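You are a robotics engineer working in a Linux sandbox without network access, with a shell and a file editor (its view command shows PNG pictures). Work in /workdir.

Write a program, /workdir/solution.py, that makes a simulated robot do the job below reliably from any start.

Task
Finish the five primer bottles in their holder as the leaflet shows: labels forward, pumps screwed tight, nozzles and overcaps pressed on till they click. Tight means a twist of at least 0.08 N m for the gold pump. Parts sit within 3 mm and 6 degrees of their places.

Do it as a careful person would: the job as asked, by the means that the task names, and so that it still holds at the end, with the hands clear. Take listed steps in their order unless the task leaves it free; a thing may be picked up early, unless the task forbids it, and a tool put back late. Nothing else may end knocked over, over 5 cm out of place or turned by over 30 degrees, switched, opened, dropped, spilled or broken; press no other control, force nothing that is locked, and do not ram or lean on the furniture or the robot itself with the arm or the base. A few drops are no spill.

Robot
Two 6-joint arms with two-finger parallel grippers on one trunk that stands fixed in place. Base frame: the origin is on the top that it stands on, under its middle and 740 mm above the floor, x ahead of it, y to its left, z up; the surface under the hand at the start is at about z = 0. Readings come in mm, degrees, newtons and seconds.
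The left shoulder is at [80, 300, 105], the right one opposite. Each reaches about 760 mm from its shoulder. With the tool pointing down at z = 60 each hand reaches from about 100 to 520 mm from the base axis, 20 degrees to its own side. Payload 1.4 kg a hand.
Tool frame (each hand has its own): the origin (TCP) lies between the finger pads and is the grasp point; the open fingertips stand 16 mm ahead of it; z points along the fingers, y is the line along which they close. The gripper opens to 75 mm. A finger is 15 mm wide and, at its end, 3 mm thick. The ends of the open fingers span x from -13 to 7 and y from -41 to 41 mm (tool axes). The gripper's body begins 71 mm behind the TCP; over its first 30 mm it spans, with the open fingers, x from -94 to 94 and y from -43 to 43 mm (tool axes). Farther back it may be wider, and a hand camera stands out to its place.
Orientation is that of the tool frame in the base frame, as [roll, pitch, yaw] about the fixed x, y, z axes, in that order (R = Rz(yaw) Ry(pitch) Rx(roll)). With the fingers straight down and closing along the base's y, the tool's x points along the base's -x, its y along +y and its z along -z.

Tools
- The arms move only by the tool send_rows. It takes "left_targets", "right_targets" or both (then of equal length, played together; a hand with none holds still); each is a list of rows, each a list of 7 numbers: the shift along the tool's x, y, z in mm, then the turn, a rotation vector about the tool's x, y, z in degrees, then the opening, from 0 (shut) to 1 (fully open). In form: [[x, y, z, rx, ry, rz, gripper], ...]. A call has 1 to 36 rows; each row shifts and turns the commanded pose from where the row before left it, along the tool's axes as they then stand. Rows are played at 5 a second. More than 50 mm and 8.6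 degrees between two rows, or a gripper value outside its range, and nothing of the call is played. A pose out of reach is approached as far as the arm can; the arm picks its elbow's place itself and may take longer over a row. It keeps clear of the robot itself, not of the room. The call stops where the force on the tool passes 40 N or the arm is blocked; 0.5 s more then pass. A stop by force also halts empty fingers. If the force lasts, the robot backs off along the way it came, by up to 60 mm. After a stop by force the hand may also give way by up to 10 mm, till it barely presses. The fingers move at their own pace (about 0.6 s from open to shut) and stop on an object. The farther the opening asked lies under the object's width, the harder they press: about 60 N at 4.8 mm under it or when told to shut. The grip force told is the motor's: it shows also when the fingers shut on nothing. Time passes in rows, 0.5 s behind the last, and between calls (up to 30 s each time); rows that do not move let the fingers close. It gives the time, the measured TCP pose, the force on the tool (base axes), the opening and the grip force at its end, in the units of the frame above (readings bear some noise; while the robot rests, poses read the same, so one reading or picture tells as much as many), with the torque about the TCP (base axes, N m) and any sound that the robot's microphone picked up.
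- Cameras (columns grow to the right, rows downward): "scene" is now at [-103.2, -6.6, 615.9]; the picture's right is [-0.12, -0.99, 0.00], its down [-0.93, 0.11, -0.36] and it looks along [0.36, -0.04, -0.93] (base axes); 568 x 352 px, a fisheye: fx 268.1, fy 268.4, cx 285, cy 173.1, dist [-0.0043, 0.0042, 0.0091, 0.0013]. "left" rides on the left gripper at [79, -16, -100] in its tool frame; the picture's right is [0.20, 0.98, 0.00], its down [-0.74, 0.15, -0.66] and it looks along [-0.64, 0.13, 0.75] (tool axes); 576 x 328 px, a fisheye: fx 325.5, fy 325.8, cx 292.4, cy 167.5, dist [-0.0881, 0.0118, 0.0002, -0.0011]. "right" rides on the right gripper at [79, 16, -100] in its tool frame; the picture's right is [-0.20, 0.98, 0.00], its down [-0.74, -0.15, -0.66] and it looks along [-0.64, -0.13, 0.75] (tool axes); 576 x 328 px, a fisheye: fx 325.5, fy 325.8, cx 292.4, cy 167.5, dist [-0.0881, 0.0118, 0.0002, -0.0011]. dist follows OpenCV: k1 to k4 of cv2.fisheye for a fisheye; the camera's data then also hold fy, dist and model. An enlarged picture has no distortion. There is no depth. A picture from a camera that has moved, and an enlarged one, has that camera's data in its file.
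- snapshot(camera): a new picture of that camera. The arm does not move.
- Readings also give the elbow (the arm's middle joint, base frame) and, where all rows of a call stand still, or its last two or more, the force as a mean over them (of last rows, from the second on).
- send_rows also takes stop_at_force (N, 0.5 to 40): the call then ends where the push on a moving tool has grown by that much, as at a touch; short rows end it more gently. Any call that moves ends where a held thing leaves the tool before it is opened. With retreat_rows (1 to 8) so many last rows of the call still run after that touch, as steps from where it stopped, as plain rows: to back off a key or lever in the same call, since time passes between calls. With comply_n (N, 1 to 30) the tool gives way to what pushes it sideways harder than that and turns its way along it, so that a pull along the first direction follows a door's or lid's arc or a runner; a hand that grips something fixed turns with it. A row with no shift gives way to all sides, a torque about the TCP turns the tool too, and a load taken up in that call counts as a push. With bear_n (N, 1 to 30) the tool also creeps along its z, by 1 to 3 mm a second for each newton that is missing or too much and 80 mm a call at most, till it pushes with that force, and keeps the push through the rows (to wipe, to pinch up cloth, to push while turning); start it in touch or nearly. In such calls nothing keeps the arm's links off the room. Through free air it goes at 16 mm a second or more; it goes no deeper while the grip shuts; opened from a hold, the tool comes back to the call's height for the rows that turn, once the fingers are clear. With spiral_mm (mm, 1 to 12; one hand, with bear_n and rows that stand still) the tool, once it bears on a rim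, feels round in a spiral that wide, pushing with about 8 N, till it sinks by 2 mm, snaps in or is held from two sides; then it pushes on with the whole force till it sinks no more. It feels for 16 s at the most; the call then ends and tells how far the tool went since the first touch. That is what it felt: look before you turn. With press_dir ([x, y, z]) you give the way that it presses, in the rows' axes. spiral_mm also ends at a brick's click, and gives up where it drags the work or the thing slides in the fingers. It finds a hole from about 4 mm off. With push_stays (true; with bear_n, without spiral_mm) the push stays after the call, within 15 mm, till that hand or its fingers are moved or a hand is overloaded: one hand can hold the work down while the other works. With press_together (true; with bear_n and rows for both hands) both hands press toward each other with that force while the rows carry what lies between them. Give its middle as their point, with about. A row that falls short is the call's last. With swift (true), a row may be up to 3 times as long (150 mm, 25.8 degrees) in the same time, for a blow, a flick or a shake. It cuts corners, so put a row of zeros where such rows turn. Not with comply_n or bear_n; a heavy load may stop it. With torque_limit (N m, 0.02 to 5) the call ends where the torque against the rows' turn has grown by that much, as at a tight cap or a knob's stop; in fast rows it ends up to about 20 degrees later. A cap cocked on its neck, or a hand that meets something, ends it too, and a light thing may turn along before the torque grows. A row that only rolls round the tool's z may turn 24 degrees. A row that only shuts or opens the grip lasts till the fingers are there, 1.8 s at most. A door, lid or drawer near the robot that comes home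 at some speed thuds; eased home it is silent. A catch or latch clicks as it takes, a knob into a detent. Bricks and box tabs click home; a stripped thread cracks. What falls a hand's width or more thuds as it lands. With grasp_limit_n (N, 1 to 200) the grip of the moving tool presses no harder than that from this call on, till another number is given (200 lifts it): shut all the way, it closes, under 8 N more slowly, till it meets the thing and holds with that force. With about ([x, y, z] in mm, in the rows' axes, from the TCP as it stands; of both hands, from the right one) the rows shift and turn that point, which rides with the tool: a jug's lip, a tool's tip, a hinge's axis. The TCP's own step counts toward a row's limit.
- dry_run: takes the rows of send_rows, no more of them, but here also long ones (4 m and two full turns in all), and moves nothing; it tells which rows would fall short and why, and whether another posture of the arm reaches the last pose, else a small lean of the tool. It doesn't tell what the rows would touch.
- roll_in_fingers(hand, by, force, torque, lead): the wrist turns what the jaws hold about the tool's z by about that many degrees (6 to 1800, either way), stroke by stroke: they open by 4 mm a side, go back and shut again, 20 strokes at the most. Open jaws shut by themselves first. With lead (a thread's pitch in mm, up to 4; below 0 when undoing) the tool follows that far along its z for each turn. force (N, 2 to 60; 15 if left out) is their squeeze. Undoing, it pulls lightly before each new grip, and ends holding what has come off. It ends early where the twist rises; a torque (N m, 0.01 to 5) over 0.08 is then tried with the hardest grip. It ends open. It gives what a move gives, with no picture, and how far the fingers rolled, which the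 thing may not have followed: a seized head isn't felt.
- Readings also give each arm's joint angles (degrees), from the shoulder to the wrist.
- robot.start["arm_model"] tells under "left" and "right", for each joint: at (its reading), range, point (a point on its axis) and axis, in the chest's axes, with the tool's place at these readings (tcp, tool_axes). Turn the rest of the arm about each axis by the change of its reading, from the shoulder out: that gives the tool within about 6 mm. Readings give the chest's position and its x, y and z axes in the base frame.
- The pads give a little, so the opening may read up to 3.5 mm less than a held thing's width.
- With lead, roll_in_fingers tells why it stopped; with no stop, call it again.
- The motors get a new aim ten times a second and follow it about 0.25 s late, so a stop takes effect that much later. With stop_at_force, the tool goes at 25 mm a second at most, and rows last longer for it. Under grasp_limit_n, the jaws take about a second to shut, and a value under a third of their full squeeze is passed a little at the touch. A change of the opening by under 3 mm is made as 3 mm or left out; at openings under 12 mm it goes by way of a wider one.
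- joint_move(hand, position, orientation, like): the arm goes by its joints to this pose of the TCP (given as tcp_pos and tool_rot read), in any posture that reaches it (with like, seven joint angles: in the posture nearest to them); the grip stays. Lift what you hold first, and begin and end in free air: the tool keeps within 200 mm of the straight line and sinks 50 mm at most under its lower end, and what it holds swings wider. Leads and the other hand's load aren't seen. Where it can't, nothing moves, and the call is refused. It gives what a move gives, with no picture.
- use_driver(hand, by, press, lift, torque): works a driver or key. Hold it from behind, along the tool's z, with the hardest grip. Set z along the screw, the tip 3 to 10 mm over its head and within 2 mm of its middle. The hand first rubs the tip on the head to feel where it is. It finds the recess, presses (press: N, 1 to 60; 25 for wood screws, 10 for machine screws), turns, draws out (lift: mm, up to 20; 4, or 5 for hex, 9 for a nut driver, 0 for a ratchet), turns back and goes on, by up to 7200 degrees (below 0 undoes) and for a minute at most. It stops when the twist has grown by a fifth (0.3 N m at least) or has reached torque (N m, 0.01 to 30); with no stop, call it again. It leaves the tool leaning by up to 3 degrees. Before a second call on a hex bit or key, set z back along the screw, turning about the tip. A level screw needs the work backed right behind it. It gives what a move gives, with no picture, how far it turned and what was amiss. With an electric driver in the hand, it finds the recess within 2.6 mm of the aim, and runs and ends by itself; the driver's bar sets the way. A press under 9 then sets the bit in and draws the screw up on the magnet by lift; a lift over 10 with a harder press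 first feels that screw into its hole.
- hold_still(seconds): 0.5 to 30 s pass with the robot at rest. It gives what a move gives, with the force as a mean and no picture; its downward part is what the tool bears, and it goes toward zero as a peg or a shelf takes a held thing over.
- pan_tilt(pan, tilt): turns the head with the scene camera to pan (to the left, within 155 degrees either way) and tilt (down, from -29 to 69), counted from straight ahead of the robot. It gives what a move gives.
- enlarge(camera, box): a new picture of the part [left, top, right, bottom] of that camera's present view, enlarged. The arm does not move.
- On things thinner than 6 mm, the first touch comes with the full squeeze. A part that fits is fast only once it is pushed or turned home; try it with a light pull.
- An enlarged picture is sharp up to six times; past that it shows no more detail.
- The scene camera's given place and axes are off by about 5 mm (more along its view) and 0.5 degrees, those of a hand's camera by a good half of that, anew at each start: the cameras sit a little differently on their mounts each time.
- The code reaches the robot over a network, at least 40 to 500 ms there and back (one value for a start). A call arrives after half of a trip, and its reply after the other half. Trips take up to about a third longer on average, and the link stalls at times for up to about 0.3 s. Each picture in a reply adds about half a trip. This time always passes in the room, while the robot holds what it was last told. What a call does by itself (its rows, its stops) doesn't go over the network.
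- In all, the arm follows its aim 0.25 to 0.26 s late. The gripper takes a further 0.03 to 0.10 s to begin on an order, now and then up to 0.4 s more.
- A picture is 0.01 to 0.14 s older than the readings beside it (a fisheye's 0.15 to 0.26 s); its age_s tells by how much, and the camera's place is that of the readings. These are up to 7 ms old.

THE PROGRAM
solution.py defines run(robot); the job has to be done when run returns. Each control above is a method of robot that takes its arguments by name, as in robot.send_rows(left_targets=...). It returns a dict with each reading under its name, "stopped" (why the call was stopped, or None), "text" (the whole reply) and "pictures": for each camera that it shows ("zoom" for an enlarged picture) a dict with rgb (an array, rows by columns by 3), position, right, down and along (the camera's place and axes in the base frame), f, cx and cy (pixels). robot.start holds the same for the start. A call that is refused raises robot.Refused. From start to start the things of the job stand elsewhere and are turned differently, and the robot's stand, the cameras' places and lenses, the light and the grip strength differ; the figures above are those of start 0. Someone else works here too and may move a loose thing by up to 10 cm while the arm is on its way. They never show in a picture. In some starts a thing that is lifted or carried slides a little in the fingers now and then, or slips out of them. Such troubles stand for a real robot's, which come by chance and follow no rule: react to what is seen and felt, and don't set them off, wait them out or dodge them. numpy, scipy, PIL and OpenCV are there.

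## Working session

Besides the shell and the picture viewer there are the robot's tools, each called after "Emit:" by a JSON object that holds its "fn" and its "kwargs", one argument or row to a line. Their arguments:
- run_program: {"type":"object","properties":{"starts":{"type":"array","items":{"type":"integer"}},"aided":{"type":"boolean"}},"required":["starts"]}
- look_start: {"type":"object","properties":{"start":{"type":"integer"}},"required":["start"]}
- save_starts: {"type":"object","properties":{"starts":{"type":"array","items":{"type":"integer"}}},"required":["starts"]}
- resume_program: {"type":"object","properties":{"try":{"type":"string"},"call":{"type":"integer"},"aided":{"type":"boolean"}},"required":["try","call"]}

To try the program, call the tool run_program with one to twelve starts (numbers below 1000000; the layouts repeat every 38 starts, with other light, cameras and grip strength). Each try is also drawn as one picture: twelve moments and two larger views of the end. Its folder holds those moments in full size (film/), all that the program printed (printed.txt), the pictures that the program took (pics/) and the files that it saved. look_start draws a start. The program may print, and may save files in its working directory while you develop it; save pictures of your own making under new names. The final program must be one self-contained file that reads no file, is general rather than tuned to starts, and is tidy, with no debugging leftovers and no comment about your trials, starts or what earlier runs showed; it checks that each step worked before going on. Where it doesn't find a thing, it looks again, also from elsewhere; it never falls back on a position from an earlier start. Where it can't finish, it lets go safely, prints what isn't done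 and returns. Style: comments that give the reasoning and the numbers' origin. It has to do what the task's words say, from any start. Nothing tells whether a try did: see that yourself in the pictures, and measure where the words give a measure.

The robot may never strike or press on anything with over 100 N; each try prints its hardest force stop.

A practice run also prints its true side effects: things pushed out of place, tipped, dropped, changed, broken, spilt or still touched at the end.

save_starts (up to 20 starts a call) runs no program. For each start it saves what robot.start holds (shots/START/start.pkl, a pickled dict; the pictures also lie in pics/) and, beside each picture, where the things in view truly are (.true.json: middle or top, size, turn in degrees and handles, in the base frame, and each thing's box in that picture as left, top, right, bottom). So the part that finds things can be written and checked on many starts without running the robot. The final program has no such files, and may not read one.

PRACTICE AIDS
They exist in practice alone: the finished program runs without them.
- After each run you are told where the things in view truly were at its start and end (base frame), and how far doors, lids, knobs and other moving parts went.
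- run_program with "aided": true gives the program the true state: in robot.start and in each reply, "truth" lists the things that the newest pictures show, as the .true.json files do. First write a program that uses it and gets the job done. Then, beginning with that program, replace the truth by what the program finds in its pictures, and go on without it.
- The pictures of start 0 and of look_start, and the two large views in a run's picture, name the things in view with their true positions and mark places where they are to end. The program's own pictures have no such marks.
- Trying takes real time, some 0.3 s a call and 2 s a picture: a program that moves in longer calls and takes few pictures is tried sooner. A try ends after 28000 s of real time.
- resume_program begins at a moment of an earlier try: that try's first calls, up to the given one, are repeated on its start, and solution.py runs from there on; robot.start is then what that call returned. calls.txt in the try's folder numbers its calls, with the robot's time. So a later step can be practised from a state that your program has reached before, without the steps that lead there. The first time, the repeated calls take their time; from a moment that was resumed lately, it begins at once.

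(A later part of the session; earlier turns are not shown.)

```bash
cd /workdir/dev; cat src/p8_grasps.py src/p9_handling.py
```

```text
# ======================================================================================
# Choosing how to take a part and where to put it
# ======================================================================================

class Grip:
    """One way of holding a kind of part."""

    def __init__(self, width, height, depth, squeeze):
        self.width = width      # across the place where it is held
        self.height = height    # of that place over the part's lower end
        self.depth = depth      # of that place along the tool's z; the fingertips end at 16
        self.squeeze = squeeze  # the pads' friction is about 0.7, so they pass on 1.4 times this
        self.opening = width + 13


# A part is fitted with its first grip; a pump whose collar is hemmed in can be moved by its body.
GRIPS = {colour: [Grip(34.0, 47.0, 5.0, 30.0)] for colour in COLOURS}
GRIPS["pump"] = [Grip(25.0, 61.0, 8.5, 30.0), Grip(9.2, 43.0, 11.0, 20.0)]
GRIPS["nozzle"] = [Grip(15.9, 8.0, 10.0, 25.0)]
GRIPS["overcap"] = [Grip(25.4, 19.0, 8.0, 20.0)]
# How far each part goes straight down from where it first meets what takes it.
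STROKES = {**dict.fromkeys(COLOURS, HOLDER_TOP - POCKET_FLOOR), "pump": 60.1, "nozzle": 8.2, "overcap": 22.8}
LEANS = np.array([0, 8, -8, 16, -16, 23, -23, 29, -29, 35, -35])

# To take part with that arm, grip and hand's yaw and lean, and to bring it to the pose goal.
Move = collections.namedtuple("Move", "score arm part grip yaw lean goal")


def raised(T, height):
    return shift(z=height) @ T


def stands(part):
    return abs(part.axis[2]) > 0.8


def grasp_at(part, grip, yaw, lean):
    """The tool's pose for taking the part, drawn back as far as the fingertips need over what it rests on."""
    T = hand_pose(part.point(grip.height), yaw, lean) @ shift(z=-grip.depth)
    lowest = apply(T, [(FINGER_FRONT, 0, 16), (FINGER[1, 1], 0, 15.2)])[..., 2].min(-1)
    ground = part.corners()[:, 2].min()
    T[..., 2, 3] += np.maximum((2.2 if ground < 4 else ground + 3.2) - lowest, 0)
    return T


def grasp_yaws(part):
    """Headings of the hand with which the pads meet the part squarely."""
    if not stands(part):
        return heading(part.axis) + np.array([0, 180])
    if part.kind in COLOURS:
        return heading(part.pose[:3, 0]) + np.arange(0, 360, 90)
    return np.arange(0, 360, 12)


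def rate(arm, poses, opening, rise, without=(), carried=()):
    """How good each tool pose is for coming straight down on it from rise above; below 0 it won't do."""
    q = arm.inverse(np.array([raised(poses, height) for height in (0, rise / 2, rise)]))
    room = arm.room(q).min(0)
    score = np.full(room.shape, -99.0)
    within = room > 2
    if within.any():
        # The bench's height is known far better than any thing's place, so it needs less of a gap.
        gap = clearance(arm, q[:, within], opening, carried, floor=-9.0, without=without).min(0)
        score[within] = np.where(gap > 2.5, np.minimum(gap, 11) + 0.35 * np.minimum(room[within], 14), gap - 2.5)
    return score


def grasps(arm, part, grip, without=()):
    """The arm's possible grasps of the part, grouped by how the part then sits in the fingers.

    Gives a list of (hold, [(score, yaw, lean), ...]).
    """
    yaws, leans = (each.ravel() for each in np.meshgrid(grasp_yaws(part), LEANS))
    poses = grasp_at(part, grip, yaws, leans)
    scores = rate(arm, poses, grip.opening, 30, [part, *without])
    balls = hand_balls(arm.side, grip.opening)
    scores[gaps(apply(poses, balls[:, :3]), balls[:, 3], [part]) < 3] = -99
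    period = 360 if not stands(part) else 180 if part.kind in COLOURS else 1
    groups = {}
    for k in np.flatnonzero(scores > 0):
        group = groups.setdefault((leans[k], round(yaws[k] - yaws[0]) % period), (inv(poses[k]) @ part.pose, []))
        group[1].append((scores[k] - 0.06 * abs(leans[k]), yaws[k], leans[k]))
    return list(groups.values())


def seatings(arm, kind, hold, seat, without):
    """The poses that are as good as seat for such a part, and the score of bringing it there, held so."""
    goals = seat @ turn("z", np.arange(0, 360, 180 if kind in COLOURS else 10))
    return goals, rate(arm, goals @ inv(hold), GRIPS[kind][0].width + 8, STROKES[kind] + 10, without)


def direct_moves(arms, part, seat, without):
    """All moves that bring the part to its seat in one go."""
    moves, grip = [], GRIPS[part.kind][0]
    for arm in arms:
        for hold, ways in grasps(arm, part, grip, without[1:]):
            placing = seatings(arm, part.kind, hold, seat, [part, *without])[1].max()
            moves += [Move(score + placing, arm, part, grip, yaw, lean, seat) for score, yaw, lean in ways if placing > 0]
    return moves


def free_spots(rig, part):
    """A few roomy places on the bench that both arms reach."""
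    cells = np.array([(x, y, 12.0) for x in range(150, 451, 15) for y in range(-270, 271, 15)])
    room = np.min([thing.distance(cells) for thing in rig.besides(part)], axis=0)
    worth, spots = np.minimum(room, 65) - 0.07 * norm(cells[:, :2] - (230, 0), axis=1), []
    while len(spots) < 6:
        spots.append(cells[worth.argmax()])
        worth[norm(cells - spots[-1], axis=1) < 55] = -np.inf
    return np.array(spots)


def rests(arm, part, grip, hold, spots):
    """Poses in which the arm can put the part, held so, down at one of these spots: (score, pose)."""
    upright = np.degrees(np.arctan2(-hold[0, 2], -hold[2, 2]))  # the hand's lean at which it stands
    points = apply(hold @ inv(part.pose), part.corners()[::3])
    yaws, found = np.tile(np.arange(0, 360, 20), len(spots)), []
    for tilt in (90, -90) if part.kind == "pump" else (0, 90, -90):
        wanted = (upright + tilt + 180) % 360 - 180
        # Near the bench the hand cannot lean far; a part that is let go 20 degrees short topples the rest.
        for lean in {wanted, np.clip(wanted, -35, 35)} if abs(wanted) < 58 else ():
            poses = hand_pose(np.zeros(3), yaws, np.full(len(yaws), lean))
            poses[:, :2, 3] = np.repeat(spots, 18, axis=0)[:, :2] - apply(poses @ hold, [part.local_middle])[:, 0, :2]
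            poses[:, 2, 3] = -apply(poses[0], points)[:, 2].min()
            scores = rate(arm, poses, grip.opening, 30, [part], points)
            penalty = 0.3 * abs(wanted - lean) + 4 * (tilt != 0 and part.kind != "pump")
            found += [(scores[k] - penalty, poses[k] @ hold) for k in np.flatnonzero(scores > 0)]
    return found


def relay_moves(arms, part):
    """All moves that put the part down at a free spot, from where it may be easier to take."""
    moves, spots = [], free_spots(arms[0].rig, part)
    for grip in GRIPS[part.kind]:
        for arm in arms:
            for hold, ways in grasps(arm, part, grip):
                score, yaw, lean = max(ways)
                moves += [Move(score + placing, arm, part, grip, yaw, lean, pose)
                          for placing, pose in rests(arm, part, grip, hold, spots)]
        if moves:
            break
    return moves


def come_to_rest(part, pose):
    """The part as it will stand or lie once it is let go in that pose."""
    axis = pose[:3, 2] * ((0, 0, 1) if pose[2, 2] > 0.8 else (1, 1, 0))
    resting = part.at(aligned(pose, axis, apply(pose, part.local_middle)))
    return resting.at(raised(resting.pose, -resting.corners()[:, 2].min()))


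# ======================================================================================
# Taking a part and putting it down
# ======================================================================================

def look_at(arm, point, radius=62.0):
    """A close view; a field of this size is still sharp, yet does not resolve the glossy rims."""
    return arm.rig.look(arm, around(point, radius))


def measure(view, thing, others, reach, spread, twists=(0.0,), pivot=None):
    """A thing's pose in a view, if it lies within reach mm of where it was thought to be."""
    start = locate(view, thing, others, reach, twists)
    fit = Fit([view], thing, others, spread, reach=6, pivot=pivot, start=start)
    trace("measure", view, thing, fit, others)
    if fit.score < 0.55 or fit.seen < (0.25 if thing.kind in KINDS else 0.1):
        raise Trouble(f"the {thing.kind} is not where it should be")
    return fit.pose


def inspect(arm, part, reach):
    """Measure a loose part anew with the hand's camera. The bench fixes its height and tilt."""
    view = look_at(arm, part.middle, 62 + reach)
    twists = (0, -7, 7) if part.kind in COLOURS or not stands(part) else (0,)
    on_bench = part.corners()[:, 2].min() < 4 and not 0.1 < abs(part.axis[2]) < 0.99
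    rest = (0.7, 0.4, 0.4) if on_bench else (3, 4, 4)
    part.pose = measure(view, part, arm.rig.besides(part), reach, (reach, reach, *rest, 8), twists)


def measure_hold(arm, view, spread):
    """Measure how the held part sits. The pads centre it and keep it square to them."""
    part = arm.held
    pivot = part.point(arm.grip.height)
    others = arm.rig.besides(part)
    pixels = best_shift(view, part, others, 2 * max(spread[:3]) * view.scale(pivot))[1]
    start = shift(*view.pose[:3, :2] @ pixels / view.scale(pivot)) @ part.pose
    fit = Fit([view], part, others, spread, reach=7, axes=arm.pose[:3, :3], pivot=pivot, start=start)
    trace("hold", view, part, fit, others)
    if fit.score < 0.55:
        raise Trouble(f"the {part.kind} is not in the fingers as it should be")
    part.pose, arm.hold = fit.pose, inv(arm.pose) @ fit.pose


def holds(arm, grip):
    """The pads give a little, so the opening reads up to 3.5 mm less than the part's width."""
    return grip.width - 4.5 < arm.width < grip.width + 1.5


def way_is_open(move):
    """Whether the arm can get to the grasp; its controller keeps it farther from the robot than need be."""
    arm, grasp = move.arm, grasp_at(move.part, move.grip, move.yaw, move.lean)
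    take_turn(arm)
    find_aim(arm)
    arm.opening = move.grip.opening
    try:
        corners = [*route(arm, reachable(arm, raised(grasp, 60)), 22.0), arm.inverse(grasp)]
    except Trouble:
        return False
    aims = arm.aims_along([q - arm.bias(q) for q in corners], 1.0)
    aims = [arm.aim] + aims[::-(len(aims) // 36 + 1)][::-1]
    rows = [[*map(float, twist_of(inv(a) @ b)), arm.opening / FULL_OPENING] for a, b in zip(aims, aims[1:])]
    return "fall short" not in arm.rig.call("dry_run", **{arm.name + "_targets": rows})["text"]


def grasp(move):
    """Shut the fingers on the part, after two looks on the way down to it."""
    arm, part, grip = move.arm, move.part, move.grip

    def pose():
        yaw = min(grasp_yaws(part), key=lambda each: abs((each - move.yaw + 180) % 360 - 180))
        return grasp_at(part, grip, yaw, move.lean)

    arm.opening = grip.opening
    travel(arm, reachable(arm, raised(pose(), 60)))
    inspect(arm, part, 12.0)
    if rate(arm, pose()[None], grip.opening, 16, [part])[0] < -1.5:
        raise Trouble(f"there is no room for the fingers at the {part.kind}")
    glide(arm, raised(pose(), 16))
    inspect(arm, part, 4.0)
    glide(arm, pose(), stride=5, stop_at_force=14)
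    settle(arm, pose(), 0.8)
    set_opening(arm, 0.0, grasp_limit_n=grip.squeeze)
    trace("gripped", arm)
    if not holds(arm, grip):
        raise Trouble(f"the fingers did not get hold of the {part.kind}")
    hold = inv(arm.pose) @ part.pose
    hold[1, 3] -= apply(hold, (0, 0, grip.height))[1]
    arm.held, arm.grip, arm.hold = part, grip, aligned(hold, hold[:3, 2] * (1, 0, 1), apply(hold, (0, 0, grip.height)))


def pick(move):
    grasp(move)
    rise(move.arm, 30)
    measure_hold(move.arm, look_at(move.arm, move.part.middle), (1.5, 0.3, 0.8, 0.7, 3, 2))


def let_go(arm, height):
    """Open a little and draw back straight up."""
    opening, arm.held = min(arm.width + 10, FULL_OPENING), None
    set_opening(arm, opening)
    rise(arm, height)


def put_down(arm, pose):
    """Put the held part on the bench in that pose."""
    part = arm.held
    travel(arm, reachable(arm, raised(pose @ inv(arm.hold), 40)))
    measure_hold(arm, look_at(arm, part.middle), (1, 0.3, 1.5, 0.7, 3, 1))
    T = pose @ inv(arm.hold)
    glide(arm, raised(T, 5), stride=8)
    settle(arm, raised(T, 5), 1.5)
    glide(arm, raised(T, -1.5), stride=3, steady=True)
    let_go(arm, 35)
    part.pose = come_to_rest(part, part.pose).pose


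# ======================================================================================
# Fitting the parts
# ======================================================================================

# The height of each part's lower end over the bottle's, once it is home; measured in pictures.
SEATS = {"pump": 9.2, "nozzle": 87.0, "overcap": 78.2}
PUMP_LOOSE, THREAD_PITCH = 15.7, 3.2  # an unscrewed pump rests on the thread, two turns higher


def stack_pieces(colour, count):
    """What shows of a bottle and the parts on it; count is 1 for the bare bottle."""
    body, neck, mouth, *labels = SHAPES[colour]
    collar, step, stem, _, _, nozzle, overcap = (
        piece.raised(height) for kind, height in SEATS.items() for piece in SHAPES[kind])
    return [body, *labels] + ([neck, mouth], [collar, step, stem], [collar, step, nozzle], [collar, overcap])[count - 1]


def carry_over(arm, base, seat):
    """Carry the held part to just above its seat on base. Gives the seat, turned as suits the arm best."""
    part = arm.held
    goals, scores = seatings(arm, part.kind, arm.hold, seat, [part, base] if base.kind != "holder" else [part])
    if scores.max() < -1.5:
        raise Trouble(f"the {part.kind} cannot be fitted as it is held")
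    seat = goals[scores.argmax()]
    travel(arm, reachable(arm, raised(seat @ inv(arm.hold), STROKES[part.kind] + 22)), margin=15.0)
    return seat


def line_up(arm, base, seat):
    """Bring the held part just over where it meets base. Gives the tool's pose that seats it.

    Both are measured in one picture, so that what is left of the arm's errors drops out.
    """
    part, stroke = arm.held, STROKES[arm.held.kind]
    entry = apply(seat, (0, 0, stroke))
    glide(arm, raised(seat @ inv(arm.hold), stroke + 10))
    view = look_at(arm, (entry + part.middle) / 2, 55 + part.radius * 0.8)
    measure_hold(arm, view, (1, 0.3, 1.5, 0.7, 3, 1))
    pose = measure(view, base, arm.rig.besides(base), 4, (2, 2, 1, 0.3, 0.3, 0.7), pivot=entry)
    T = pose @ inv(base.pose) @ seat @ inv(arm.hold)
    glide(arm, raised(T, stroke + 4), stride=6)
    settle(arm, raised(T, stroke + 4), 1.0 if part.kind == "pump" else 0.6, point=arm.hold[:3, 3])
    return T


def height_left(arm, T):
    """How far the held part is from where the tool's pose T would put it."""
    return (arm.pose @ arm.hold)[2, 3] - (T @ arm.hold)[2, 3]


def insert(arm, base, seat):
    """Lower the held bottle or pump into base till it rests there, and let go."""
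    part, seat = arm.held, carry_over(arm, base, seat)
    for _ in range(4):
        T = line_up(arm, base, seat)
        if part.kind == "pump":  # the thin tube finds its way; the body has only 2 mm of play
            glide(arm, raised(T, 28), stride=6, steady=True)
            settle(arm, raised(T, 28), 1.0, point=apply(arm.hold, (0, 0, 45)))
        glide(arm, raised(T, -6), stride=4, steady=True)  # the arm is soft: 6 mm too far is about 4 N
        trace("inserted", height_left(arm, T))
        if height_left(arm, T) < 3.5:
            relax(arm)
            let_go(arm, 30)
            part.pose = seat
            return
        relax(arm)
    raise Trouble(f"the {part.kind} does not go in")


def push_till_snap(arm, T):
    """Push the held part down toward the tool's pose T. Tells whether it was heard to snap home."""
    snaps, lead = arm.rig.snaps, inverse(arm.side, arm.aim) - arm.read_q
    # It snaps at 10 to 13 N, and the arm gives by 1 to 3 mm for each newton.
    heights = np.r_[np.arange(height_left(arm, T), 0, -3.0), np.arange(0, -75, -4.0)]
    for some in np.array_split(heights, len(heights) // 3):
        path = arm.inverse(np.array([raised(T, height) for height in some]))
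        reply = arm.rig.play({arm: [forward(arm.side, q - arm.bias(q) + lead) for q in path]})
        force, left = reply[arm.name + "_ft_force"][2], height_left(arm, T)
        trace("push", some[-1], left, force, arm.rig.snaps - snaps)
        stuck = left - some[-1] > 18 and left > 5  # it stands on a rim
        if arm.rig.snaps > snaps or reply["stopped"] or force > 24 or stuck or left < -6:
            break
    relax(arm)
    return arm.rig.snaps > snaps


def press_on(arm, base, seat):
    """Press the held nozzle or overcap onto base till it snaps, and let go."""
    part, seat = arm.held, carry_over(arm, base, seat)
    for _ in range(3):
        T = line_up(arm, base, seat)
        snapped = push_till_snap(arm, T)
        if snapped or height_left(arm, T) < 4:  # drawn back now, it would take the bottle along
            let_go(arm, 25)
            part.pose = seat
            if snapped:
                return
            break
    raise Trouble(f"the {part.kind} did not snap on")


def seated_pose(arm, part, base):
    """Look at a part that was just let go; gives its pose in base's frame."""
    view = look_at(arm, part.point(GRIPS[part.kind][0].height), 75)
    pivot = part.point(GRIPS[part.kind][0].height)
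    pose = measure(view, base, arm.rig.besides(base), 4, (2, 2, 1, 0.3, 0.3, 0.7), pivot=pivot)
    others = arm.rig.besides(part, base) + [base.at(pose)]
    part = part.at(pose @ inv(base.pose) @ part.pose)
    return inv(pose) @ measure(view, part, others, 4, (0.7, 0.7, 5, 2, 2, 3), pivot=pivot)


class Screwing:
    """Screws a pump down from above, stroke by stroke.

    The fingers stand 44 mm off the wrist's axis, so the whole arm has to go round with them.
    """

    FINGERTIPS = 67.0  # over the bottle's lower end: on the collar, loose or tight, and clear of the shoulder
    OPENING = 37.0

    def __init__(self, rig, stack, pump):
        self.rig, self.stack, self.pump = rig, stack, pump
        self.point = stack.point(self.FINGERTIPS)
        yaws, runs = np.arange(0, 360, 5), []
        for arm in rig.arms:
            scores = rate(arm, self.pose(yaws), self.OPENING, 6, [stack, pump])
            for first, count in itertools.product(range(len(yaws)), range(7, 42, 2)):
                worst = scores[first - np.arange(count)].min()
                if worst > 0:
                    at_hand = abs(arm.read_q - PARKED).max() > 12
                    runs.append((count + 2 * min(worst, 9) + 6 * at_hand, arm, yaws[first], 5 * (count - 1)))
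        if not runs:
            raise Trouble("no hand has room to turn the pump")
        _, self.arm, self.first, self.span = max(runs, key=lambda run: run[0])

    def pose(self, yaw):
        return hand_pose(self.point, yaw, 0 * np.asarray(yaw)) @ shift(z=-16)

    def turned(self):
        """How far the hand is, clockwise, from where a stroke begins."""
        return (self.first - heading(-self.arm.pose[:3, 0]) + 60) % 360 - 60

    def swing(self, to, sink=0.0, rest=0, **options):
        arm = self.arm
        angles = np.linspace(self.turned(), to, int(abs(to - self.turned()) / 7.5) + 2)[1:]
        path = arm.inverse(np.array([raised(self.pose(self.first - angle), -sink * (1 + angle / 360 * THREAD_PITCH / 2))
                                     for angle in angles]))
        aims = [forward(arm.side, q - arm.bias(q)) for q in path]
        return self.rig.play({arm: aims + aims[-1:] * rest}, **options)

    def run(self):
        arm, stack = self.arm, self.stack
        take_turn(arm)
        arm.opening = self.OPENING
        travel(arm, reachable(arm, raised(self.pose(self.first), 45)), margin=15.0)
        view = look_at(arm, stack.point(60), 70)
        seen = measure(view, stack, self.rig.besides(stack), 4, (2, 2, 1, 0.3, 0.3, 0.7), pivot=self.point)
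        self.point = apply(seen, (0, 0, self.FINGERTIPS))
        glide(arm, self.pose(self.first), stride=6)
        # The twist passes 0.08 N m some 30 degrees before a hard stop. A stop at 0.3 N m is well
        # above the wrist's friction, and counts once a fresh grip meets it again at once.
        total, stops = 0.0, 0
        while stops < 2:
            if total > 1400:
                raise Trouble("the pump does not get tight")
            settle(arm, self.pose(self.first), 0.9)
            set_opening(arm, 0.0, grasp_limit_n=35.0)
            if not holds(arm, GRIPS["pump"][0]):
                raise Trouble("the fingers did not get hold of the pump's collar")
            stopped = self.swing(self.span, sink=2.0, torque_limit=0.3)["stopped"]
            trace("stroke", self.turned(), stopped)
            if stopped and "torque" not in stopped:
                raise Trouble("the hand was stopped while it turned the pump")
            stops = 0 if not stopped else stops + 1 if self.turned() < 30 else 1
            total += max(self.turned(), 60)
            set_opening(arm, self.OPENING)
            find_aim(arm)
            if stops < 2 and self.swing(0.0, rest=1)["stopped"]:
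                raise Trouble("the hand was stopped on its way back round the pump")
        rise(arm, 35)
        self.pump.pose = stack.pose @ shift(z=SEATS["pump"])
        height = seated_pose(arm, self.pump, stack)[2, 3]
        trace("tight", height)
        if height > SEATS["pump"] + 2.5:
            raise Trouble("the pump is stuck before it is down")
```

```bash
cd /workdir/dev; cat src/pa_job.py runner.py plansim.py lg.py build.py
```

```text
# ======================================================================================
# The job
# ======================================================================================

STEPS = ("bottle", "pump", "nozzle", "overcap")  # the leaflet's order: all five of each in turn


class Job:
    def __init__(self, robot):
        self.rig = Rig(robot)
        self.holder = None
        self.counts = [0] * 5     # how many parts are home at each pocket, from the left
        self.stacks = [None] * 5  # each bottle with these parts, as one thing
        self.setbacks = 0         # since the last part went home
        self.dice = np.random.default_rng(3)

    # ---- what is where

    def kind_for(self, pocket):
        return STEPS[self.counts[pocket]] if self.counts[pocket] else COLOURS[pocket]

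    def open_pockets(self):
        return [k for k, count in enumerate(self.counts) if count == min(self.counts)]

    def base(self, pocket):
        return self.stacks[pocket] or self.holder

    def seat(self, pocket):
        """Where the pocket's next part is to be let go."""
        floor = self.holder.pose @ shift(0, PITCH * (2 - pocket), POCKET_FLOOR)
        return raised(floor, {**SEATS, "pump": PUMP_LOOSE}.get(self.kind_for(pocket), 0.0))

    def loose(self, *kinds):
        """The loose parts of these kinds (or of all), from the left."""
        parts = [thing for thing in self.rig.things if thing.kind in (kinds or KINDS)]
        return sorted(parts, key=lambda part: -part.middle[1])

    def record(self, pocket, part):
        """The part is home, and from now on one with its bottle."""
        pose = self.stacks[pocket].pose if self.counts[pocket] else self.seat(pocket)
        self.counts[pocket] += 1
        stack = Thing("stack", pose, stack_pieces(COLOURS[pocket], self.counts[pocket]))
        self.rig.things = self.rig.besides(part, self.stacks[pocket]) + [stack]
        self.stacks[pocket], self.setbacks = stack, 0

    def prepare(self):
        """Find the fixed things, and calibrate both arms and all cameras on them."""
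        rig = self.rig
        rig.play({arm: arm.aims_along([PARKED], 1.0) for arm in rig.arms})
        rig.turn_head(0, 58)
        view = rig.look(None, slab((200, 400), (-430, 530), (0,)).corners)
        self.holder = holder = find_holder([view])
        holder.pose = Fit([view], holder, [], (10, 10, 0.01, 0.01, 0.01, 3), reach=8).pose
        rack = Thing("rack", holder.pose @ shift(60, -240))
        rig.things = [holder, rack, Thing("pole", np.eye(4)), *(Thing("foot", shift(*arm_base(side))) for side in (1, -1)),
                      *(Thing("other", holder.pose, pieces) for pieces in FITTINGS)]
        calibration = Calibration(rig, [holder, rack])
        for pan in (30, 0, -30):
            rig.turn_head(pan, 58)
            calibration.sight(None, rig.look(None, np.vstack([holder.corners(), rack.corners()])))
        rig.things.append(find_leaflet([view], holder))
        for arm in rig.arms:
            calibration.run(arm)
            park(arm)

    def take_stock(self, first=False):
        """Forget where the loose parts were, and find them afresh."""
        self.rig.things = self.rig.besides(*self.loose())
        wanted = collections.Counter(kind for pocket, colour in enumerate(COLOURS)
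                                     for kind in (colour, *STEPS[1:])[self.counts[pocket]:])
        survey(self.rig, self.holder, wanted, 8, ("pump",) if first else tuple(KINDS))
        trace("stock", self)

    # ---- choosing the next move

    def best(self, moves):
        """The best of these moves that the arm can make, or None. After setbacks, others get their turn."""
        moves = sorted(moves, key=lambda move: -move.score + self.setbacks * self.dice.normal()
                       + 1.5 * (abs(move.arm.read_q - PARKED).max() < 12))
        return next((move for move in moves[:40] if way_is_open(move)), None)

    def direct(self, part, pocket, without=()):
        return direct_moves(self.rig.arms, part, self.seat(pocket), [self.stacks[pocket], *without])

    def relay(self, part, pockets):
        """A move that brings the part to where it can be fitted from, if that can be had."""
        moves, verdicts, good = sorted(relay_moves(self.rig.arms, part), key=lambda move: -move.score), {}, []
        for move in moves:
            resting = come_to_rest(part, move.goal)
            way = resting.pose[:2, 0 if stands(resting) else 2] * (part.kind in COLOURS or not stands(resting))
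            key = (*np.round(resting.middle / 30), *np.round(way * 2))
            if key not in verdicts and len(verdicts) < 30 and len(good) < 10:
                verdicts[key] = max((each.score for pocket in pockets[:1]
                                     for each in self.direct(resting, pocket, [part])), default=0)
            if verdicts.get(key):
                good.append(move._replace(score=move.score + verdicts[key]))
        return self.best(good) or self.best(moves)

    def next_move(self):
        """Gives a move and its pocket; that is None if the part is only to be put elsewhere."""
        for part in self.loose():
            if self.holder.pieces[0].distance(apply(inv(self.holder.pose), part.corners() * (1, 1, 0) + 5 * UP)).min() < -1:
                move = self.relay(part, [])
                if move:
                    return move, None
        pockets = self.open_pockets()
        # Parts from the left go to pockets on the left, so that mostly one arm reaches both.
        pairs = sorted((abs(rank - order) * (part.kind not in COLOURS), order, rank, part, pocket)
                       for order, pocket in enumerate(pockets)
                       for rank, part in enumerate(self.loose(self.kind_for(pocket))))
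        for *_, part, pocket in pairs:
            move = self.best(self.direct(part, pocket))
            if move:
                return move, pocket
        for part in dict.fromkeys(pair[3] for pair in pairs):
            move = self.relay(part, [pair[4] for pair in pairs if pair[3] is part])
            if move:
                return move, None
        raise Trouble(f"no {STEPS[min(self.counts)]} can be taken")

    # ---- doing it

    def step(self):
        trace("step", self)
        move, pocket = self.next_move()
        trace("move", self, move, pocket)
        arm, part = move.arm, move.part
        pick(move)
        if pocket is None:
            put_down(arm, move.goal)
            return
        base = self.base(pocket)
        if part.kind in COLOURS:
            insert(arm, base, move.goal)
            off = twist_of(inv(part.pose) @ base.pose @ seated_pose(arm, part, base))
            trace("seated", off)
            if norm(off[:3]) > 3 or norm(off[3:]) > 5:
                raise Trouble(f"the {part.kind} bottle does not sit in its pocket")
        elif part.kind == "pump":
            insert(arm, base, move.goal)
            Screwing(self.rig, base, part).run()
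        else:
            press_on(arm, base, move.goal)
        self.record(pocket, part)

    def free_hands(self):
        """Put down what a hand still holds, and draw both arms back."""
        for arm in self.rig.arms:
            if abs(arm.read_q - PARKED).max() > 12:
                relax(arm)
                if arm.held and holds(arm, arm.grip):
                    rise(arm, max(OVER_PARTS + 20 - arm.held.corners()[:, 2].min(), 0))
                    spots = free_spots(self.rig, arm.held)
                    put_down(arm, max(rests(arm, arm.held, arm.grip, arm.hold, spots), key=lambda each: each[0])[1])
                else:
                    let_go(arm, max(OVER_PARTS + 20 - arm.pose[2, 3], 10))
                park(arm)

    def run(self):
        self.prepare()
        self.take_stock(first=True)
        self.work()

    def work(self):
        while min(self.counts) < len(STEPS) and self.setbacks < 3:
            try:
                self.step()
            except Trouble as trouble:
                print(f"Trying again: {trouble}.")
                trace("trouble", self, trouble)
                self.setbacks += 1
                self.free_hands()
                self.take_stock()
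        self.free_hands()
        print(self.counts)


def run(robot):
    Job(robot).run()
"""Development wrapper: logs, overlays and checkpoints around the real program."""
from exp_cal import *
import core
def f(p): return f'{p.kind}({p.middle[0]:.0f},{p.middle[1]:.0f},{p.middle[2]:.0f}|{np.degrees(np.arccos(np.clip(p.axis[2],-1,1))):.0f})'
class JobTracer(Tracer):
    def __call__(s,what,*a):
        n=s.robot.n+s.base; g=s.g; t=f"[{n} {g.readings['clock']:.0f}s {time.time()-s.t0:.0f}r]"
        if what=='move':
            m=a[1]; log('==',t,f(m.part),m.arm.name,round(m.yaw),m.lean,f'score {m.score:.1f} ->',a[2] if a[2] is not None else f(m.part.at(m.goal)),a[0].counts)
        elif what=='step': checkpoint(a[0],g,f'ck{n}.pkl'); log('checkpoint',n)
        elif what=='stock': log('stock',t,[f(p)+f'{getattr(p,"quality",0):.2f}' for p in a[0].loose()])
        elif what=='trouble': log('!!',t,a[1],'|',brief(s.robot.last)[:300]); log(''.join(traceback.format_tb(a[1].__traceback__)[1:]).replace('/workdir/dev/','').replace('\n   ','')[:900])
        elif what=='push': log(f'  [{n}] push aim {a[0]:.0f} left {a[1]:.1f} force {a[2]:.1f}','SNAP'*a[3])
        else: Tracer.__call__(s,what,*a)
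class Listening(Logged):
    def __getattr__(s,name):
        fn=Logged.__getattr__(s,name)
        def call(**k):
            r=fn(**k); b=brief(r) if name!='dry_run' else ''
            if (r['stopped'] and 'torque' not in r['stopped']) or ('heard' in b and 'snap' not in b): log(f'  [{s.n}] ~~',name,b[:300])
            return r
        return call
def go(robot,ck=None,prep=None):
    robot=Listening(robot); robot.views=[]
    try:
        if ck:
            job=pickle.load(open(ck,'rb')); g=job.rig; g.robot=robot; g.readings=robot.start
        else: job=Job(robot); g=job.rig
        record_views(g,robot); tr=JobTracer(g,robot); tr.t0=time.time(); tr.base=int(ck.split('ck')[-1][:-4]) if ck else 0
        if prep: prep(job)
        job.work() if ck else job.run()
    finally: robot.save(views=robot.views)
from runner import *
L=pickle.load(open('layouts.pkl','rb')); start=pickle.load(open('../shots/0/start.pkl','rb'))
class Fake:
    Refused=KeyError
    def __init__(s): s.start=start
def open_(move):
    a=move.arm; a.opening=move.grip.opening
    try: route(a,reachable(a,raised(grasp_at(move.part,move.grip,move.yaw,move.lean),60)),22.); return True
    except Trouble: return False
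core.way_is_open=open_
def make(s):
    job=Job(Fake()); g=job.rig
    for a in g.arms: a.note(forward(a.side,PARKED))
    fixed,parts=L[s]; g.things=[Thing(*x) for x in fixed+parts]; job.holder=H=g.things[0]
    g.things+=[Thing('pole',np.eye(4))]+[Thing('foot',shift(*arm_base(x))) for x in(1,-1)]+[Thing('other',H.pose,p) for p in FITTINGS]
    return job
def sim(job,s):
    t0=time.time(); out=[]; g=job.rig; n=0; low=[]
    while min(job.counts)<4 and n<32:
        n+=1
        if not any(job.loose(job.kind_for(k)) for k in job.open_pockets()):
            for k in job.open_pockets(): job.record(k,None)
            continue
        try: m,k=job.next_move()
        except Trouble as e:
            k=job.open_pockets()[0]; p=job.loose(job.kind_for(k))[0]; out.append('FAIL '+f(p)); job.record(k,p); continue
        if k is None: out.append(f'relay {f(m.part)}->{f(m.part.at(m.goal))} {m.arm.name[0]}{m.lean} w{m.grip.width:.0f}'); m.part.pose=come_to_rest(m.part,m.goal).pose
        else:
            if m.score<20: low.append(f'{f(m.part)}{m.score:.0f}')
            if m.part.kind=='pump':
                m.part.pose=m.goal
                try: sc=Screwing(g,job.stacks[k],m.part); out+=[f'span{sc.span}']*(sc.span<150)
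                except Trouble: out.append('NOSCREW')
            job.record(k,m.part)
    print(s,f'{time.time()-t0:.0f}s holder',job.holder.pose[:2,3],out,'low',low,flush=True)
if __name__=='__main__':
    for s in map(int,sys.argv[1:] or L): sim(make(s),s)
import sys,re
# short view of a run's log: moves, troubles with the lines before them, odd measurements
for d in sys.argv[1:]:
    L=open(f'/workdir/runs/{d}/log.txt').read().split('\n'); print('#####',d); keep=set()
    for i,l in enumerate(L):
        if l.startswith('!!'): keep|=set(range(i-3,i+1))
        if l.startswith('==') or '~~' in l: keep.add(i)
    for i in sorted(keep):
        if not L[i].startswith('checkpoint'): print(L[i][:210])
import glob,sys
src=''.join(open(f).read() for f in sorted(glob.glob('/workdir/dev/src/p*.py'))).rstrip()+'\n'
open('/workdir/dev/core.py','w').write(src)
if 'final' in sys.argv: open('/workdir/solution.py','w').write(src)
```

```bash
cd /workdir/dev; cat exp_cal.py harness.py dbg.py mklay.py sub.py mont.py; cat /workdir/solution.py; ls /workdir/runs; df -h /workdir | tail -1; nproc; free -g
```

```text
"""Common start of experiments: calibrate, and take the parts from the stored truth."""
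from core import *
from harness import *
import os,warnings; warnings.simplefilter('ignore')
np.set_printoptions(precision=1,suppress=True,linewidth=200)
LOG=None
def log(*a):
    global LOG
    if LOG is None: LOG=open('log.txt','w')
    print(*a,file=LOG,flush=True)
def truth_parts(st):
    parts=[]
    for t in truth_of(st):
        k=t['name'].split(); k=k[0] if k[-1]=='bottle' else k[-1]; c=np.array(t['centre'],float)
        if k=='pump': parts.append(Thing(k,shift(*c)@turn('z',t['yaw']+90)@turn('y',90)@shift(z=-43)))
        else: parts.append(Thing(k,shift(c[0],c[1],0)@turn('z',t['yaw']+90)))
    return parts
def setup(robot):
    st=int(os.getcwd().split('start')[-1]); g=Rig(robot); record_views(g,robot)
    g.play({a:a.aims_along([PARKED],1) for a in g.arms})
    sq=np.array([(1,1,0),(1,-1,0),(-1,1,0),(-1,-1,0)])
    g.turn_head(0,58); v=g.look(None,np.array([300,50,0])+sq*(100,480,0))
    H=find_holder([v]); H.pose=Fit([v],H,[],[10,10,.01,.01,.01,3],reach=8).pose
    K=Thing('rack',H.pose@shift(60,-240))
    g.things=[H,K,*[Thing('robot',np.eye(4),p) for p in TRUNK]]+[Thing('other',H.pose,p) for p in FITTINGS]
    cal=Calibration(g,[H,K]); robot.tag='cal'
    for pan in (30,0,-30):
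        g.turn_head(pan,58); cal.sight(None,g.look(None,np.vstack([H.corners(),K.corners()])))
    g.things.append(find_leaflet([v],H))
    for a in g.arms:
        cal.run(a,9); travel(a,PARKED)
    g.cal,g.H,g.K=cal,H,K
    robot.tag='survey'; survey(g,H,KINDS,8); g.parts=[t for t in g.things if t.kind in KINDS]
    log('sightings',[(type(s).__name__[0],s.arm and s.arm.name[0]) for s in cal.sightings])
    log('rack',twist_of(inv(H.pose)@K.pose),'holder',twist_of(H.pose))
    for a in g.arms: log(a.name,a.errors[OFFSET],a.errors[MOUNT],a.errors[FOOT])
    log('checkpoint at call',robot.n)
    checkpoint(g,g,'rig.pkl')
    return g
from dbg import overlay
class Tracer:
    def __init__(s,g,robot): s.g,s.robot,s.ims=g,robot,[]; HOOK[:]=[s]
    def __call__(s,what,*a):
        n=s.robot.n
        if what in('measure','hold'):
            view,thing,fit,others=a; d=motion_between(thing.pose,fit.pose,fit.pivot)
            if what=='hold': arm=[x for x in s.g.arms if x.held is thing][0]; d=np.kron(np.eye(2),arm.pose[:3,:3].T)@d
            log(f'  [{n}] {what} {thing.kind} score {fit.score:.2f} seen {fit.seen:.2f} moved',d)
            s.show(view,[thing.at(fit.pose)],others,f'{n} {what} {fit.score:.2f}')
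        elif what=='gripped': log(f'  [{n}] gripped width',a[0].width,'force',s.g.readings[a[0].name+'_finger_force'])
        elif what=='match': pass
        else: log(f'  [{n}]',what,*a)
    def show(s,view,things,others=(),text=''):
        os.makedirs('dbg',exist_ok=True); cv2.imwrite(f'dbg/{s.robot.n:04d}_{len(s.ims)%10}.jpg',overlay(view,things,others,text=text)); s.ims.append(1)
def resume(robot,path):
    g=pickle.load(open(path,'rb')); g.robot=robot; g.readings=robot.start; record_views(g,robot); return g
def brief(r):
    keep=[l for l in r['text'].split('\n') if not any(k in l for k in('_tcp_pos','tool_rot','joint angles','elbow','chest','head pan','joints allow','clock','_ft_force','wrist_torque','gripper_width','finger_force','mean force'))]
    return f"stopped={r['stopped']} "+' | '.join(keep)
def felt(a,r): return np.array(r[a.name+'_ft_force']),np.array(r[a.name+'_wrist_torque'])*100
def ck(g,robot,what=''):
    log('checkpoint',robot.n,what); checkpoint(g,g,f'ck{robot.n}.pkl')
def seat(g,a,p,b,label='seat'):
    v=look_at(a,b.point(65),70); bp=measure(v,b,g.besides(b),3,(2,2,1,.3,.3,1)); pp=measure(v,p,g.besides(p),4,(2,2,4,3,3,.1),pivot=p.point(GRIPS[p.kind][0].height))
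    if bp is not None and pp is not None: d=inv(bp)@pp; h=GRIPS[p.kind][0].height; log('  '+label,apply(d,(0,0,h))-(0,0,h),'tilt',d[:2,2]*57.3); return d
def put_pump(g,a,p,b):
    goal=b.pose@shift(z=16); poses,scores=rate_placings(a,p,a.hold,goal,[p,b]); k=scores.argmax(); spin=turn('z',10*k)
    travel(a,reachable(a,raised(poses[k],60+15)),15); glide(a,raised(poses[k],60+8))
    v=look_at(a,b.point(105),95); measure_hold(a,v,(1,.3,1.5,.7,3,1))
    bp=measure(v,b,g.besides(b),4,(2,2,1,.3,.3,1))
    if bp is not None: goal=shift(*apply(bp,(0,0,75))-b.point(75))@goal
    T=goal@spin@inv(a.hold); settle(a,raised(T,60+6),1.,point=a.hold[:3,3])
    r=glide(a,raised(T,25),stride=6,steady=True,stop_at_force=8); settle(a,raised(T,25),1.,point=apply(a.hold,(0,0,45)))
    r=glide(a,raised(T,-5),stride=4,steady=True,stop_at_force=8); log('  in',twist_of(inv(goal@spin)@p.pose),felt(a,r),brief(r))
    let_go(a,25); p.pose=b.pose@shift(z=16)
def yaw_run(g,p,b,z):
    best=None; yaws=np.arange(0,360,5)
    for a in g.arms:
        ok=rate(a,hand_pose(np.r_[b.pose[:2,3],z],yaws,0*yaws)@shift(z=-8),36,6,[p,b])>0
        for k in range(72):
            n=0
            while n<71 and ok[(k-n)%72]: n+=1
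            if best is None or n>best[0]: best=(n,a,yaws[k])
    return best[1],best[2],5*(best[0]-1)
"""Development only: logs every call, and reads such logs back."""
import pickle, glob, cv2, numpy as np, traceback, sys, time
class Logged:
    def __init__(s, robot):
        s.robot=robot; s.start=robot.start; s.Refused=robot.Refused; s.log=[]; s.n=0; s.truth={}; s.tag=None
    def __getattr__(s, name):
        f=getattr(s.robot,name)
        def call(**k):
            try: r=f(**k)
            except s.Refused as e:
                s.log.append(dict(n=s.n,name=name,args=k,refused=str(e),reply={},pics={})); raise
            s.n+=1; s.last=r
            s.log.append(dict(n=s.n,name=name,args=k,reply={a:b for a,b in r.items() if a!='pictures'},pics={c:{a:b for a,b in p.items() if a!='rgb'} for c,p in r['pictures'].items()}))
            return r
        return call
    def save(s, **extra):
        pickle.dump(s.log,open('log.pkl','wb')); pickle.dump(s.start,open('start.pkl','wb'))
        if extra: pickle.dump(extra,open('extra.pkl','wb'))
def load_run(d):
    files=[f for f in sorted(glob.glob(d+'/pics/*.png')) if '/000_' not in f]
    log=pickle.load(open(d+'/log.pkl','rb')); k=0
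    for e in log:
        for c,p in e['pics'].items():
            p['file']=files[k]; k+=1
    return log
def rgb(p): return dict(p,rgb=cv2.imread(p['file'])[:,:,::-1].copy())
def checkpoint(obj,rig,path):
    r=rig.robot; rig.robot=None
    try: pickle.dump(obj,open(path,'wb'))
    finally: rig.robot=r
def record_views(rig,robot):
    """Keep every look (without its pixels) for offline study."""
    import core
    robot.views=[]; old=core.Rig.look
    def look(self,arm,points,*a,**k):
        v=old(self,arm,points,*a,**k); v.n=robot.n; v.name=arm.name if arm else 'scene'; v.tag=getattr(robot,'tag',None)
        robot.views.append(dict(n=v.n,name=v.name,tag=v.tag,pose=v.pose.copy(),wood=self.wood[v.name],tool=arm.pose if arm else None,width=arm.width if arm else None,
            bodies=[(e.side,e.q,e.foot,e.width,e is not arm) for e in self.arms],rq=arm.read_q if arm else None,play=arm.play.copy() if arm else None))
        return v
    core.Rig.look=look
def load_views(d,pick=lambda r:True):
    import core
    log={e['n']:e for e in load_run(d) if 'refused' not in e}; X=pickle.load(open(d+'/extra.pkl','rb')); out=[]
    for r in X['views']:
        if not pick(r): continue
        parts=[]
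        for side,q,foot,w,cam in r['bodies']:
            parts+=[core.Thing('robot',foot@core.forward(side,q),core.hand_pieces(w)+core.CAMERA_PIECES[side]*cam)]+[core.Thing('robot',foot@f,p) for f,p in zip(core.link_poses(side,q),core.LINK_PIECES)]
        v=core.View(rgb(log[r['n']]['pics']['zoom']),r['pose'],r['wood'],parts); v.__dict__.update({k:x for k,x in r.items() if k not in('pose','wood')}); out.append(v)
    return out,X
def truth_of(start):
    """Union of the true things over what is stored for that layout."""
    import json,os
    seen=[]
    def add(L):
        for t in L or []:
            if not any(s['name']==t['name'] and np.linalg.norm(np.subtract(s['centre'],t['centre']))<4 for s in seen): seen.append(t)
    for f in glob.glob(f'/workdir/shots/{start%38}/pics/*.true.json'): add(json.load(open(f))['things'])
    for f in glob.glob(f'/workdir/runs/00[568]_start{start%38}/log.pkl'):
        for e in pickle.load(open(f,'rb')): add(e['reply'].get('truth'))
    return seen
class Replay:
    """Feeds a program the replies of a logged run."""
    class Refused(Exception): pass
    class End(BaseException): pass
    def __init__(s,d): s.log=load_run(d); s.start=pickle.load(open(d+'/start.pkl','rb')); s.i=0
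    def __getattr__(s,name):
        def call(**k):
            if s.i>=len(s.log): raise Replay.End('log ended')
            e=s.log[s.i]
            if e['name']!=name: raise Replay.End(f'call {s.i+1} was {e["name"]}, now {name}')
            s.i+=1
            if 'refused' in e: raise Replay.Refused(e['refused'])
            return dict(e['reply'],pictures={c:{a:b for a,b in rgb(p).items() if a!='file'} for c,p in e['pics'].items()})
        return call
import numpy as np, cv2
import core
from mont import mont
def overlay(view,things,others=(),crop=None,zoom=1,text=None,gamma=.75):
    im=(255*(np.clip(view.rgb[:,:,::-1],0,255)/255.)**gamma).astype(np.uint8).copy(); o=np.zeros(2)
    if crop is not None:
        c,r=crop; u=view.project(np.asarray(c,float)); r=r*view.scale(np.asarray(c,float)); o=u-r; zoom=zoom/(2*r)
        im=cv2.warpAffine(im,np.array([[zoom,0,-o[0]*zoom],[0,zoom,-o[1]*zoom]]),(int(round(2*r*zoom)),)*2,flags=cv2.INTER_CUBIC)
    for t in things:
        ol=core.Outline(view,t,[x for x in others if x is not t],count=140)
        if len(ol.pixels)==0: continue
        off,w=ol.edges(2.)
        for u,a,b in zip(ol.pixels,off,w): cv2.circle(im,tuple(np.int32((u-o)*zoom*8+.5)),6,(0,255,0) if abs(a)<1.3 and b>.3 else (0,0,255),-1,cv2.LINE_AA,3)
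    if text:
        for i,s in enumerate(str(text).split('\n')): cv2.putText(im,s,(4,16+16*i),0,.5,(0,255,255),1,cv2.LINE_AA)
    return im
def wire(im,view,things,col=(255,255,0)):
    for t in things:
        for p in t.pieces:
            c=core.apply(t.pose,p.corners)
            if view.depth(c).min()<30: continue
            h=cv2.convexHull(view.project(c).astype(np.float32)); cv2.polylines(im,[np.int32(np.clip(h,-5000,5000))],True,col,1,cv2.LINE_AA)
    return im
def topview(views,xs,ys,z=0):
    pts=np.stack([*np.meshgrid(xs,ys,indexing='ij'),np.full((len(xs),len(ys)),z)],-1); out=np.zeros(pts.shape,np.float32); best=np.full(pts.shape[:2],1e9)
    for v in views:
        px=v.project(pts); d=np.linalg.norm(px-v.size/2,axis=-1)+1e9*~v.shows(px,1); m=d<best; out[m]=core.sample(v.rgb,px)[m]; best=np.minimum(best,d)
    return np.ascontiguousarray(np.clip(out,0,255).astype(np.uint8)[::-1,::-1,::-1])
from old import *
out={}
for s in RUNS:
    V=old_views(s); H=find_holder(V); v=max(V,key=lambda v:len(Outline(v,H,[]).pixels)); H.pose=Fit([v],H,[],[10,10,.01,.01,.01,3],reach=8).pose
    K=Thing('rack',H.pose@shift(60.5,-240.3)); K.pose=Fit(V,K,[],[5,5,.01,.01,.01,1],reach=8).pose
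    known=[H,K,find_leaflet(V,H),Thing('pole',np.eye(4))]+[Thing('foot',shift(*arm_base(x))) for x in(1,-1)]+[Thing('other',H.pose,p) for p in FITTINGS]
    P=find_parts(V,KINDS,known); P+=find_parts(V,{'pump':5-sum(p.kind=='pump' for p in P)},known+P,odd=True)
    for t in truth_parts(s):
        if not any(p.kind==t.kind and norm(p.middle-t.middle)<25 for p in P): P.append(t)
    out[s]=([(t.kind,t.pose) for t in known[:3]],[(p.kind,p.pose) for p in P]); print(s,len(P),flush=True)
pickle.dump(out,open('layouts.pkl','wb'))
def sub(f,*pairs):
    f='/workdir/dev/src/'+f; s=open(f).read()
    for a,b in zip(pairs[::2],pairs[1::2]):
        assert s.count(a)==1,(f,a,s.count(a)); s=s.replace(a,b)
    open(f,'w').write(s)
import sys,cv2,numpy as np,glob
def mont(ims,cols,out,w=None):
    if w: ims=[cv2.resize(i,(w,int(i.shape[0]*w/i.shape[1])),interpolation=cv2.INTER_AREA) for i in ims]
    H=max(i.shape[0] for i in ims); W=max(i.shape[1] for i in ims); rows=-(-len(ims)//cols)
    o=np.zeros((rows*H,cols*W,3),np.uint8)
    for k,i in enumerate(ims): o[k//cols*H:k//cols*H+i.shape[0],k%cols*W:k%cols*W+i.shape[1]]=i
    cv2.imwrite(out,o)
if __name__=='__main__':
    cols=int(sys.argv[1]); w=int(sys.argv[2]); ims=[]
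    for f in sys.argv[3:]:
        i=cv2.imread(f); cv2.putText(i,f.split('/')[-1][:-4],(5,22),0,.7,(0,255,255),2); ims.append(i)
    mont(ims,cols,'/workdir/pics/a.png',w)
import sys; sys.path.insert(0,'/workdir/dev')
from runner import *
def run(robot): go(robot)
002_start1
003_start0
004_start0
005_start0
005_start1
005_start2
005_start3
005_start4
005_start5
006_start0
006_start1
006_start2
006_start3
007_start0
008_start10
008_start11
008_start13
008_start15
008_start17
008_start18
008_start6
008_start7
008_start8
008_start9
009_start0
010_start0
010_start1
011_start0
011_start1
011_start15
011_start7
012_start0
012_start1
012_start3
012_start7
013_start0
013_start1
013_start3
013_start7
014_start0
014_start1
014_start3
014_start7
015_start0
015_start1
015_start3
015_start7
016_start0
017_start0
018_start0
019_start0
020_start0
021_start0
022_start0
023_start0
024_start0
025_start0
026_start0
026_start1
026_start3
026_start7
/dev/vda        252G  2.9G   79G   4% /
2
               total        used        free      shared  buff/cache   available
Mem:               3           0           3           0           0           3
Swap:              0           0           0
```

```bash
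cd /workdir/dev; python plansim.py 2>&1 | cut -c1-700
```

```text
0 8s holder [299.1  -5. ] ['relay pump(147,-195,12|90)->pump(165,60,12|90) l35 w25'] low ['pump(237,-299,12|90)12']
1 5s holder [292.4  37.9] ['FAIL pump(455,-142,12|90)', 'FAIL pump(262,-151,12|90)'] low []
2 8s holder [289.6 -56.5] ['relay pump(165,-97,12|90)->pump(180,60,12|90) r0 w25', 'FAIL pump(291,-226,12|90)', 'FAIL pump(153,-294,12|90)'] low []
3 13s holder [298.8  91.4] ['relay pump(415,90,12|90)->pump(165,-120,12|90) l8 w25', 'relay pump(175,-54,12|90)->pump(150,-90,12|90) l0 w25', 'relay pump(117,-164,12|90)->pump(165,105,12|90) l23 w25'] low []
4 7s holder [299.5 199.8] ['relay pump(483,-205,12|90)->pump(225,-135,12|90) r8 w25', 'FAIL pump(263,42,12|90)'] low []
5 9s holder [292.7  -5. ] ['relay pump(451,-109,12|90)->pump(165,-165,12|90) r8 w25', 'relay pump(553,-335,13|90)->pump(165,-165,12|90) r-8 w25', 'FAIL pump(286,-193,12|90)'] low []
6 6s holder [252.3  46.9] ['FAIL pump(247,5,33|129)', 'FAIL pump(489,-193,12|90)'] low []
7 10s holder [258.2   8.4] ['relay pump(410,-410,12|90)->pump(360,165,12|90) r35 w25', 'FAIL pump(310,-107,12|90)'] low []
8 10s holder [297.1  58.7] ['relay pump(409,115,12|90)->pump(195,-60,12|90) l0 w25', 'relay pump(529,-336,12|90)->pump(195,0,12|90) r23 w25', 'relay pump(552,-287,12|90)->pump(195,-60,12|90) r29 w25', 'FAIL pump(345,-17,12|90)'] low []
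9 10s holder [309.2  50. ] ['relay orange(180,243,38|0)->orange(210,150,38|0) l-16 w34', 'relay pump(220,-139,12|90)->pump(150,-120,12|90) l8 w25', 'relay pump(221,-347,12|90)->pump(150,-120,12|90) r8 w25', 'FAIL pump(264,-15,12|90)'] low []
10 7s holder [293.    9.2] ['relay pump(449,-348,12|90)->pump(150,-105,12|90) r0 w25', 'FAIL pump(188,-364,12|90)'] low []
11 5s holder [287.1 199.3] ['FAIL pink(154,283,38|0)', 'FAIL pump(335,-1,12|90)', 'FAIL pump(573,-20,12|90)', 'FAIL overcap(628,-13,15|0)'] low []
13 9s holder [299.3   3.6] ['relay yellow(257,162,38|0)->yellow(405,195,38|0) l0 w34', 'relay pump(408,-444,13|90)->pump(165,-75,12|90) r0 w25'] low []
15 5s holder [ 288.9 -191.6] ['FAIL pump(180,-237,12|90)', 'FAIL pump(192,-326,12|90)', 'FAIL pump(157,-376,12|90)', 'FAIL pump(243,-381,12|90)'] low []
17 12s holder [293.6 300.3] ['relay pump(474,-59,12|90)->pump(270,-30,12|90) r16 w25', 'FAIL pump(203,94,12|90)', 'FAIL pump(384,1,12|90)'] low []
18 13s holder [ 289.9 -101.6] ['relay purple(474,141,38|0)->purple(390,60,38|0) l-8 w34', 'relay pump(224,-159,13|90)->pump(390,60,12|90) l16 w25', 'relay pump(432,-450,13|90)->pump(390,0,12|90) r0 w25', 'relay pump(300,-511,12|90)->pump(240,150,12|90) r-16 w25', 'FAIL pump(246,-377,12|90)'] low []
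```

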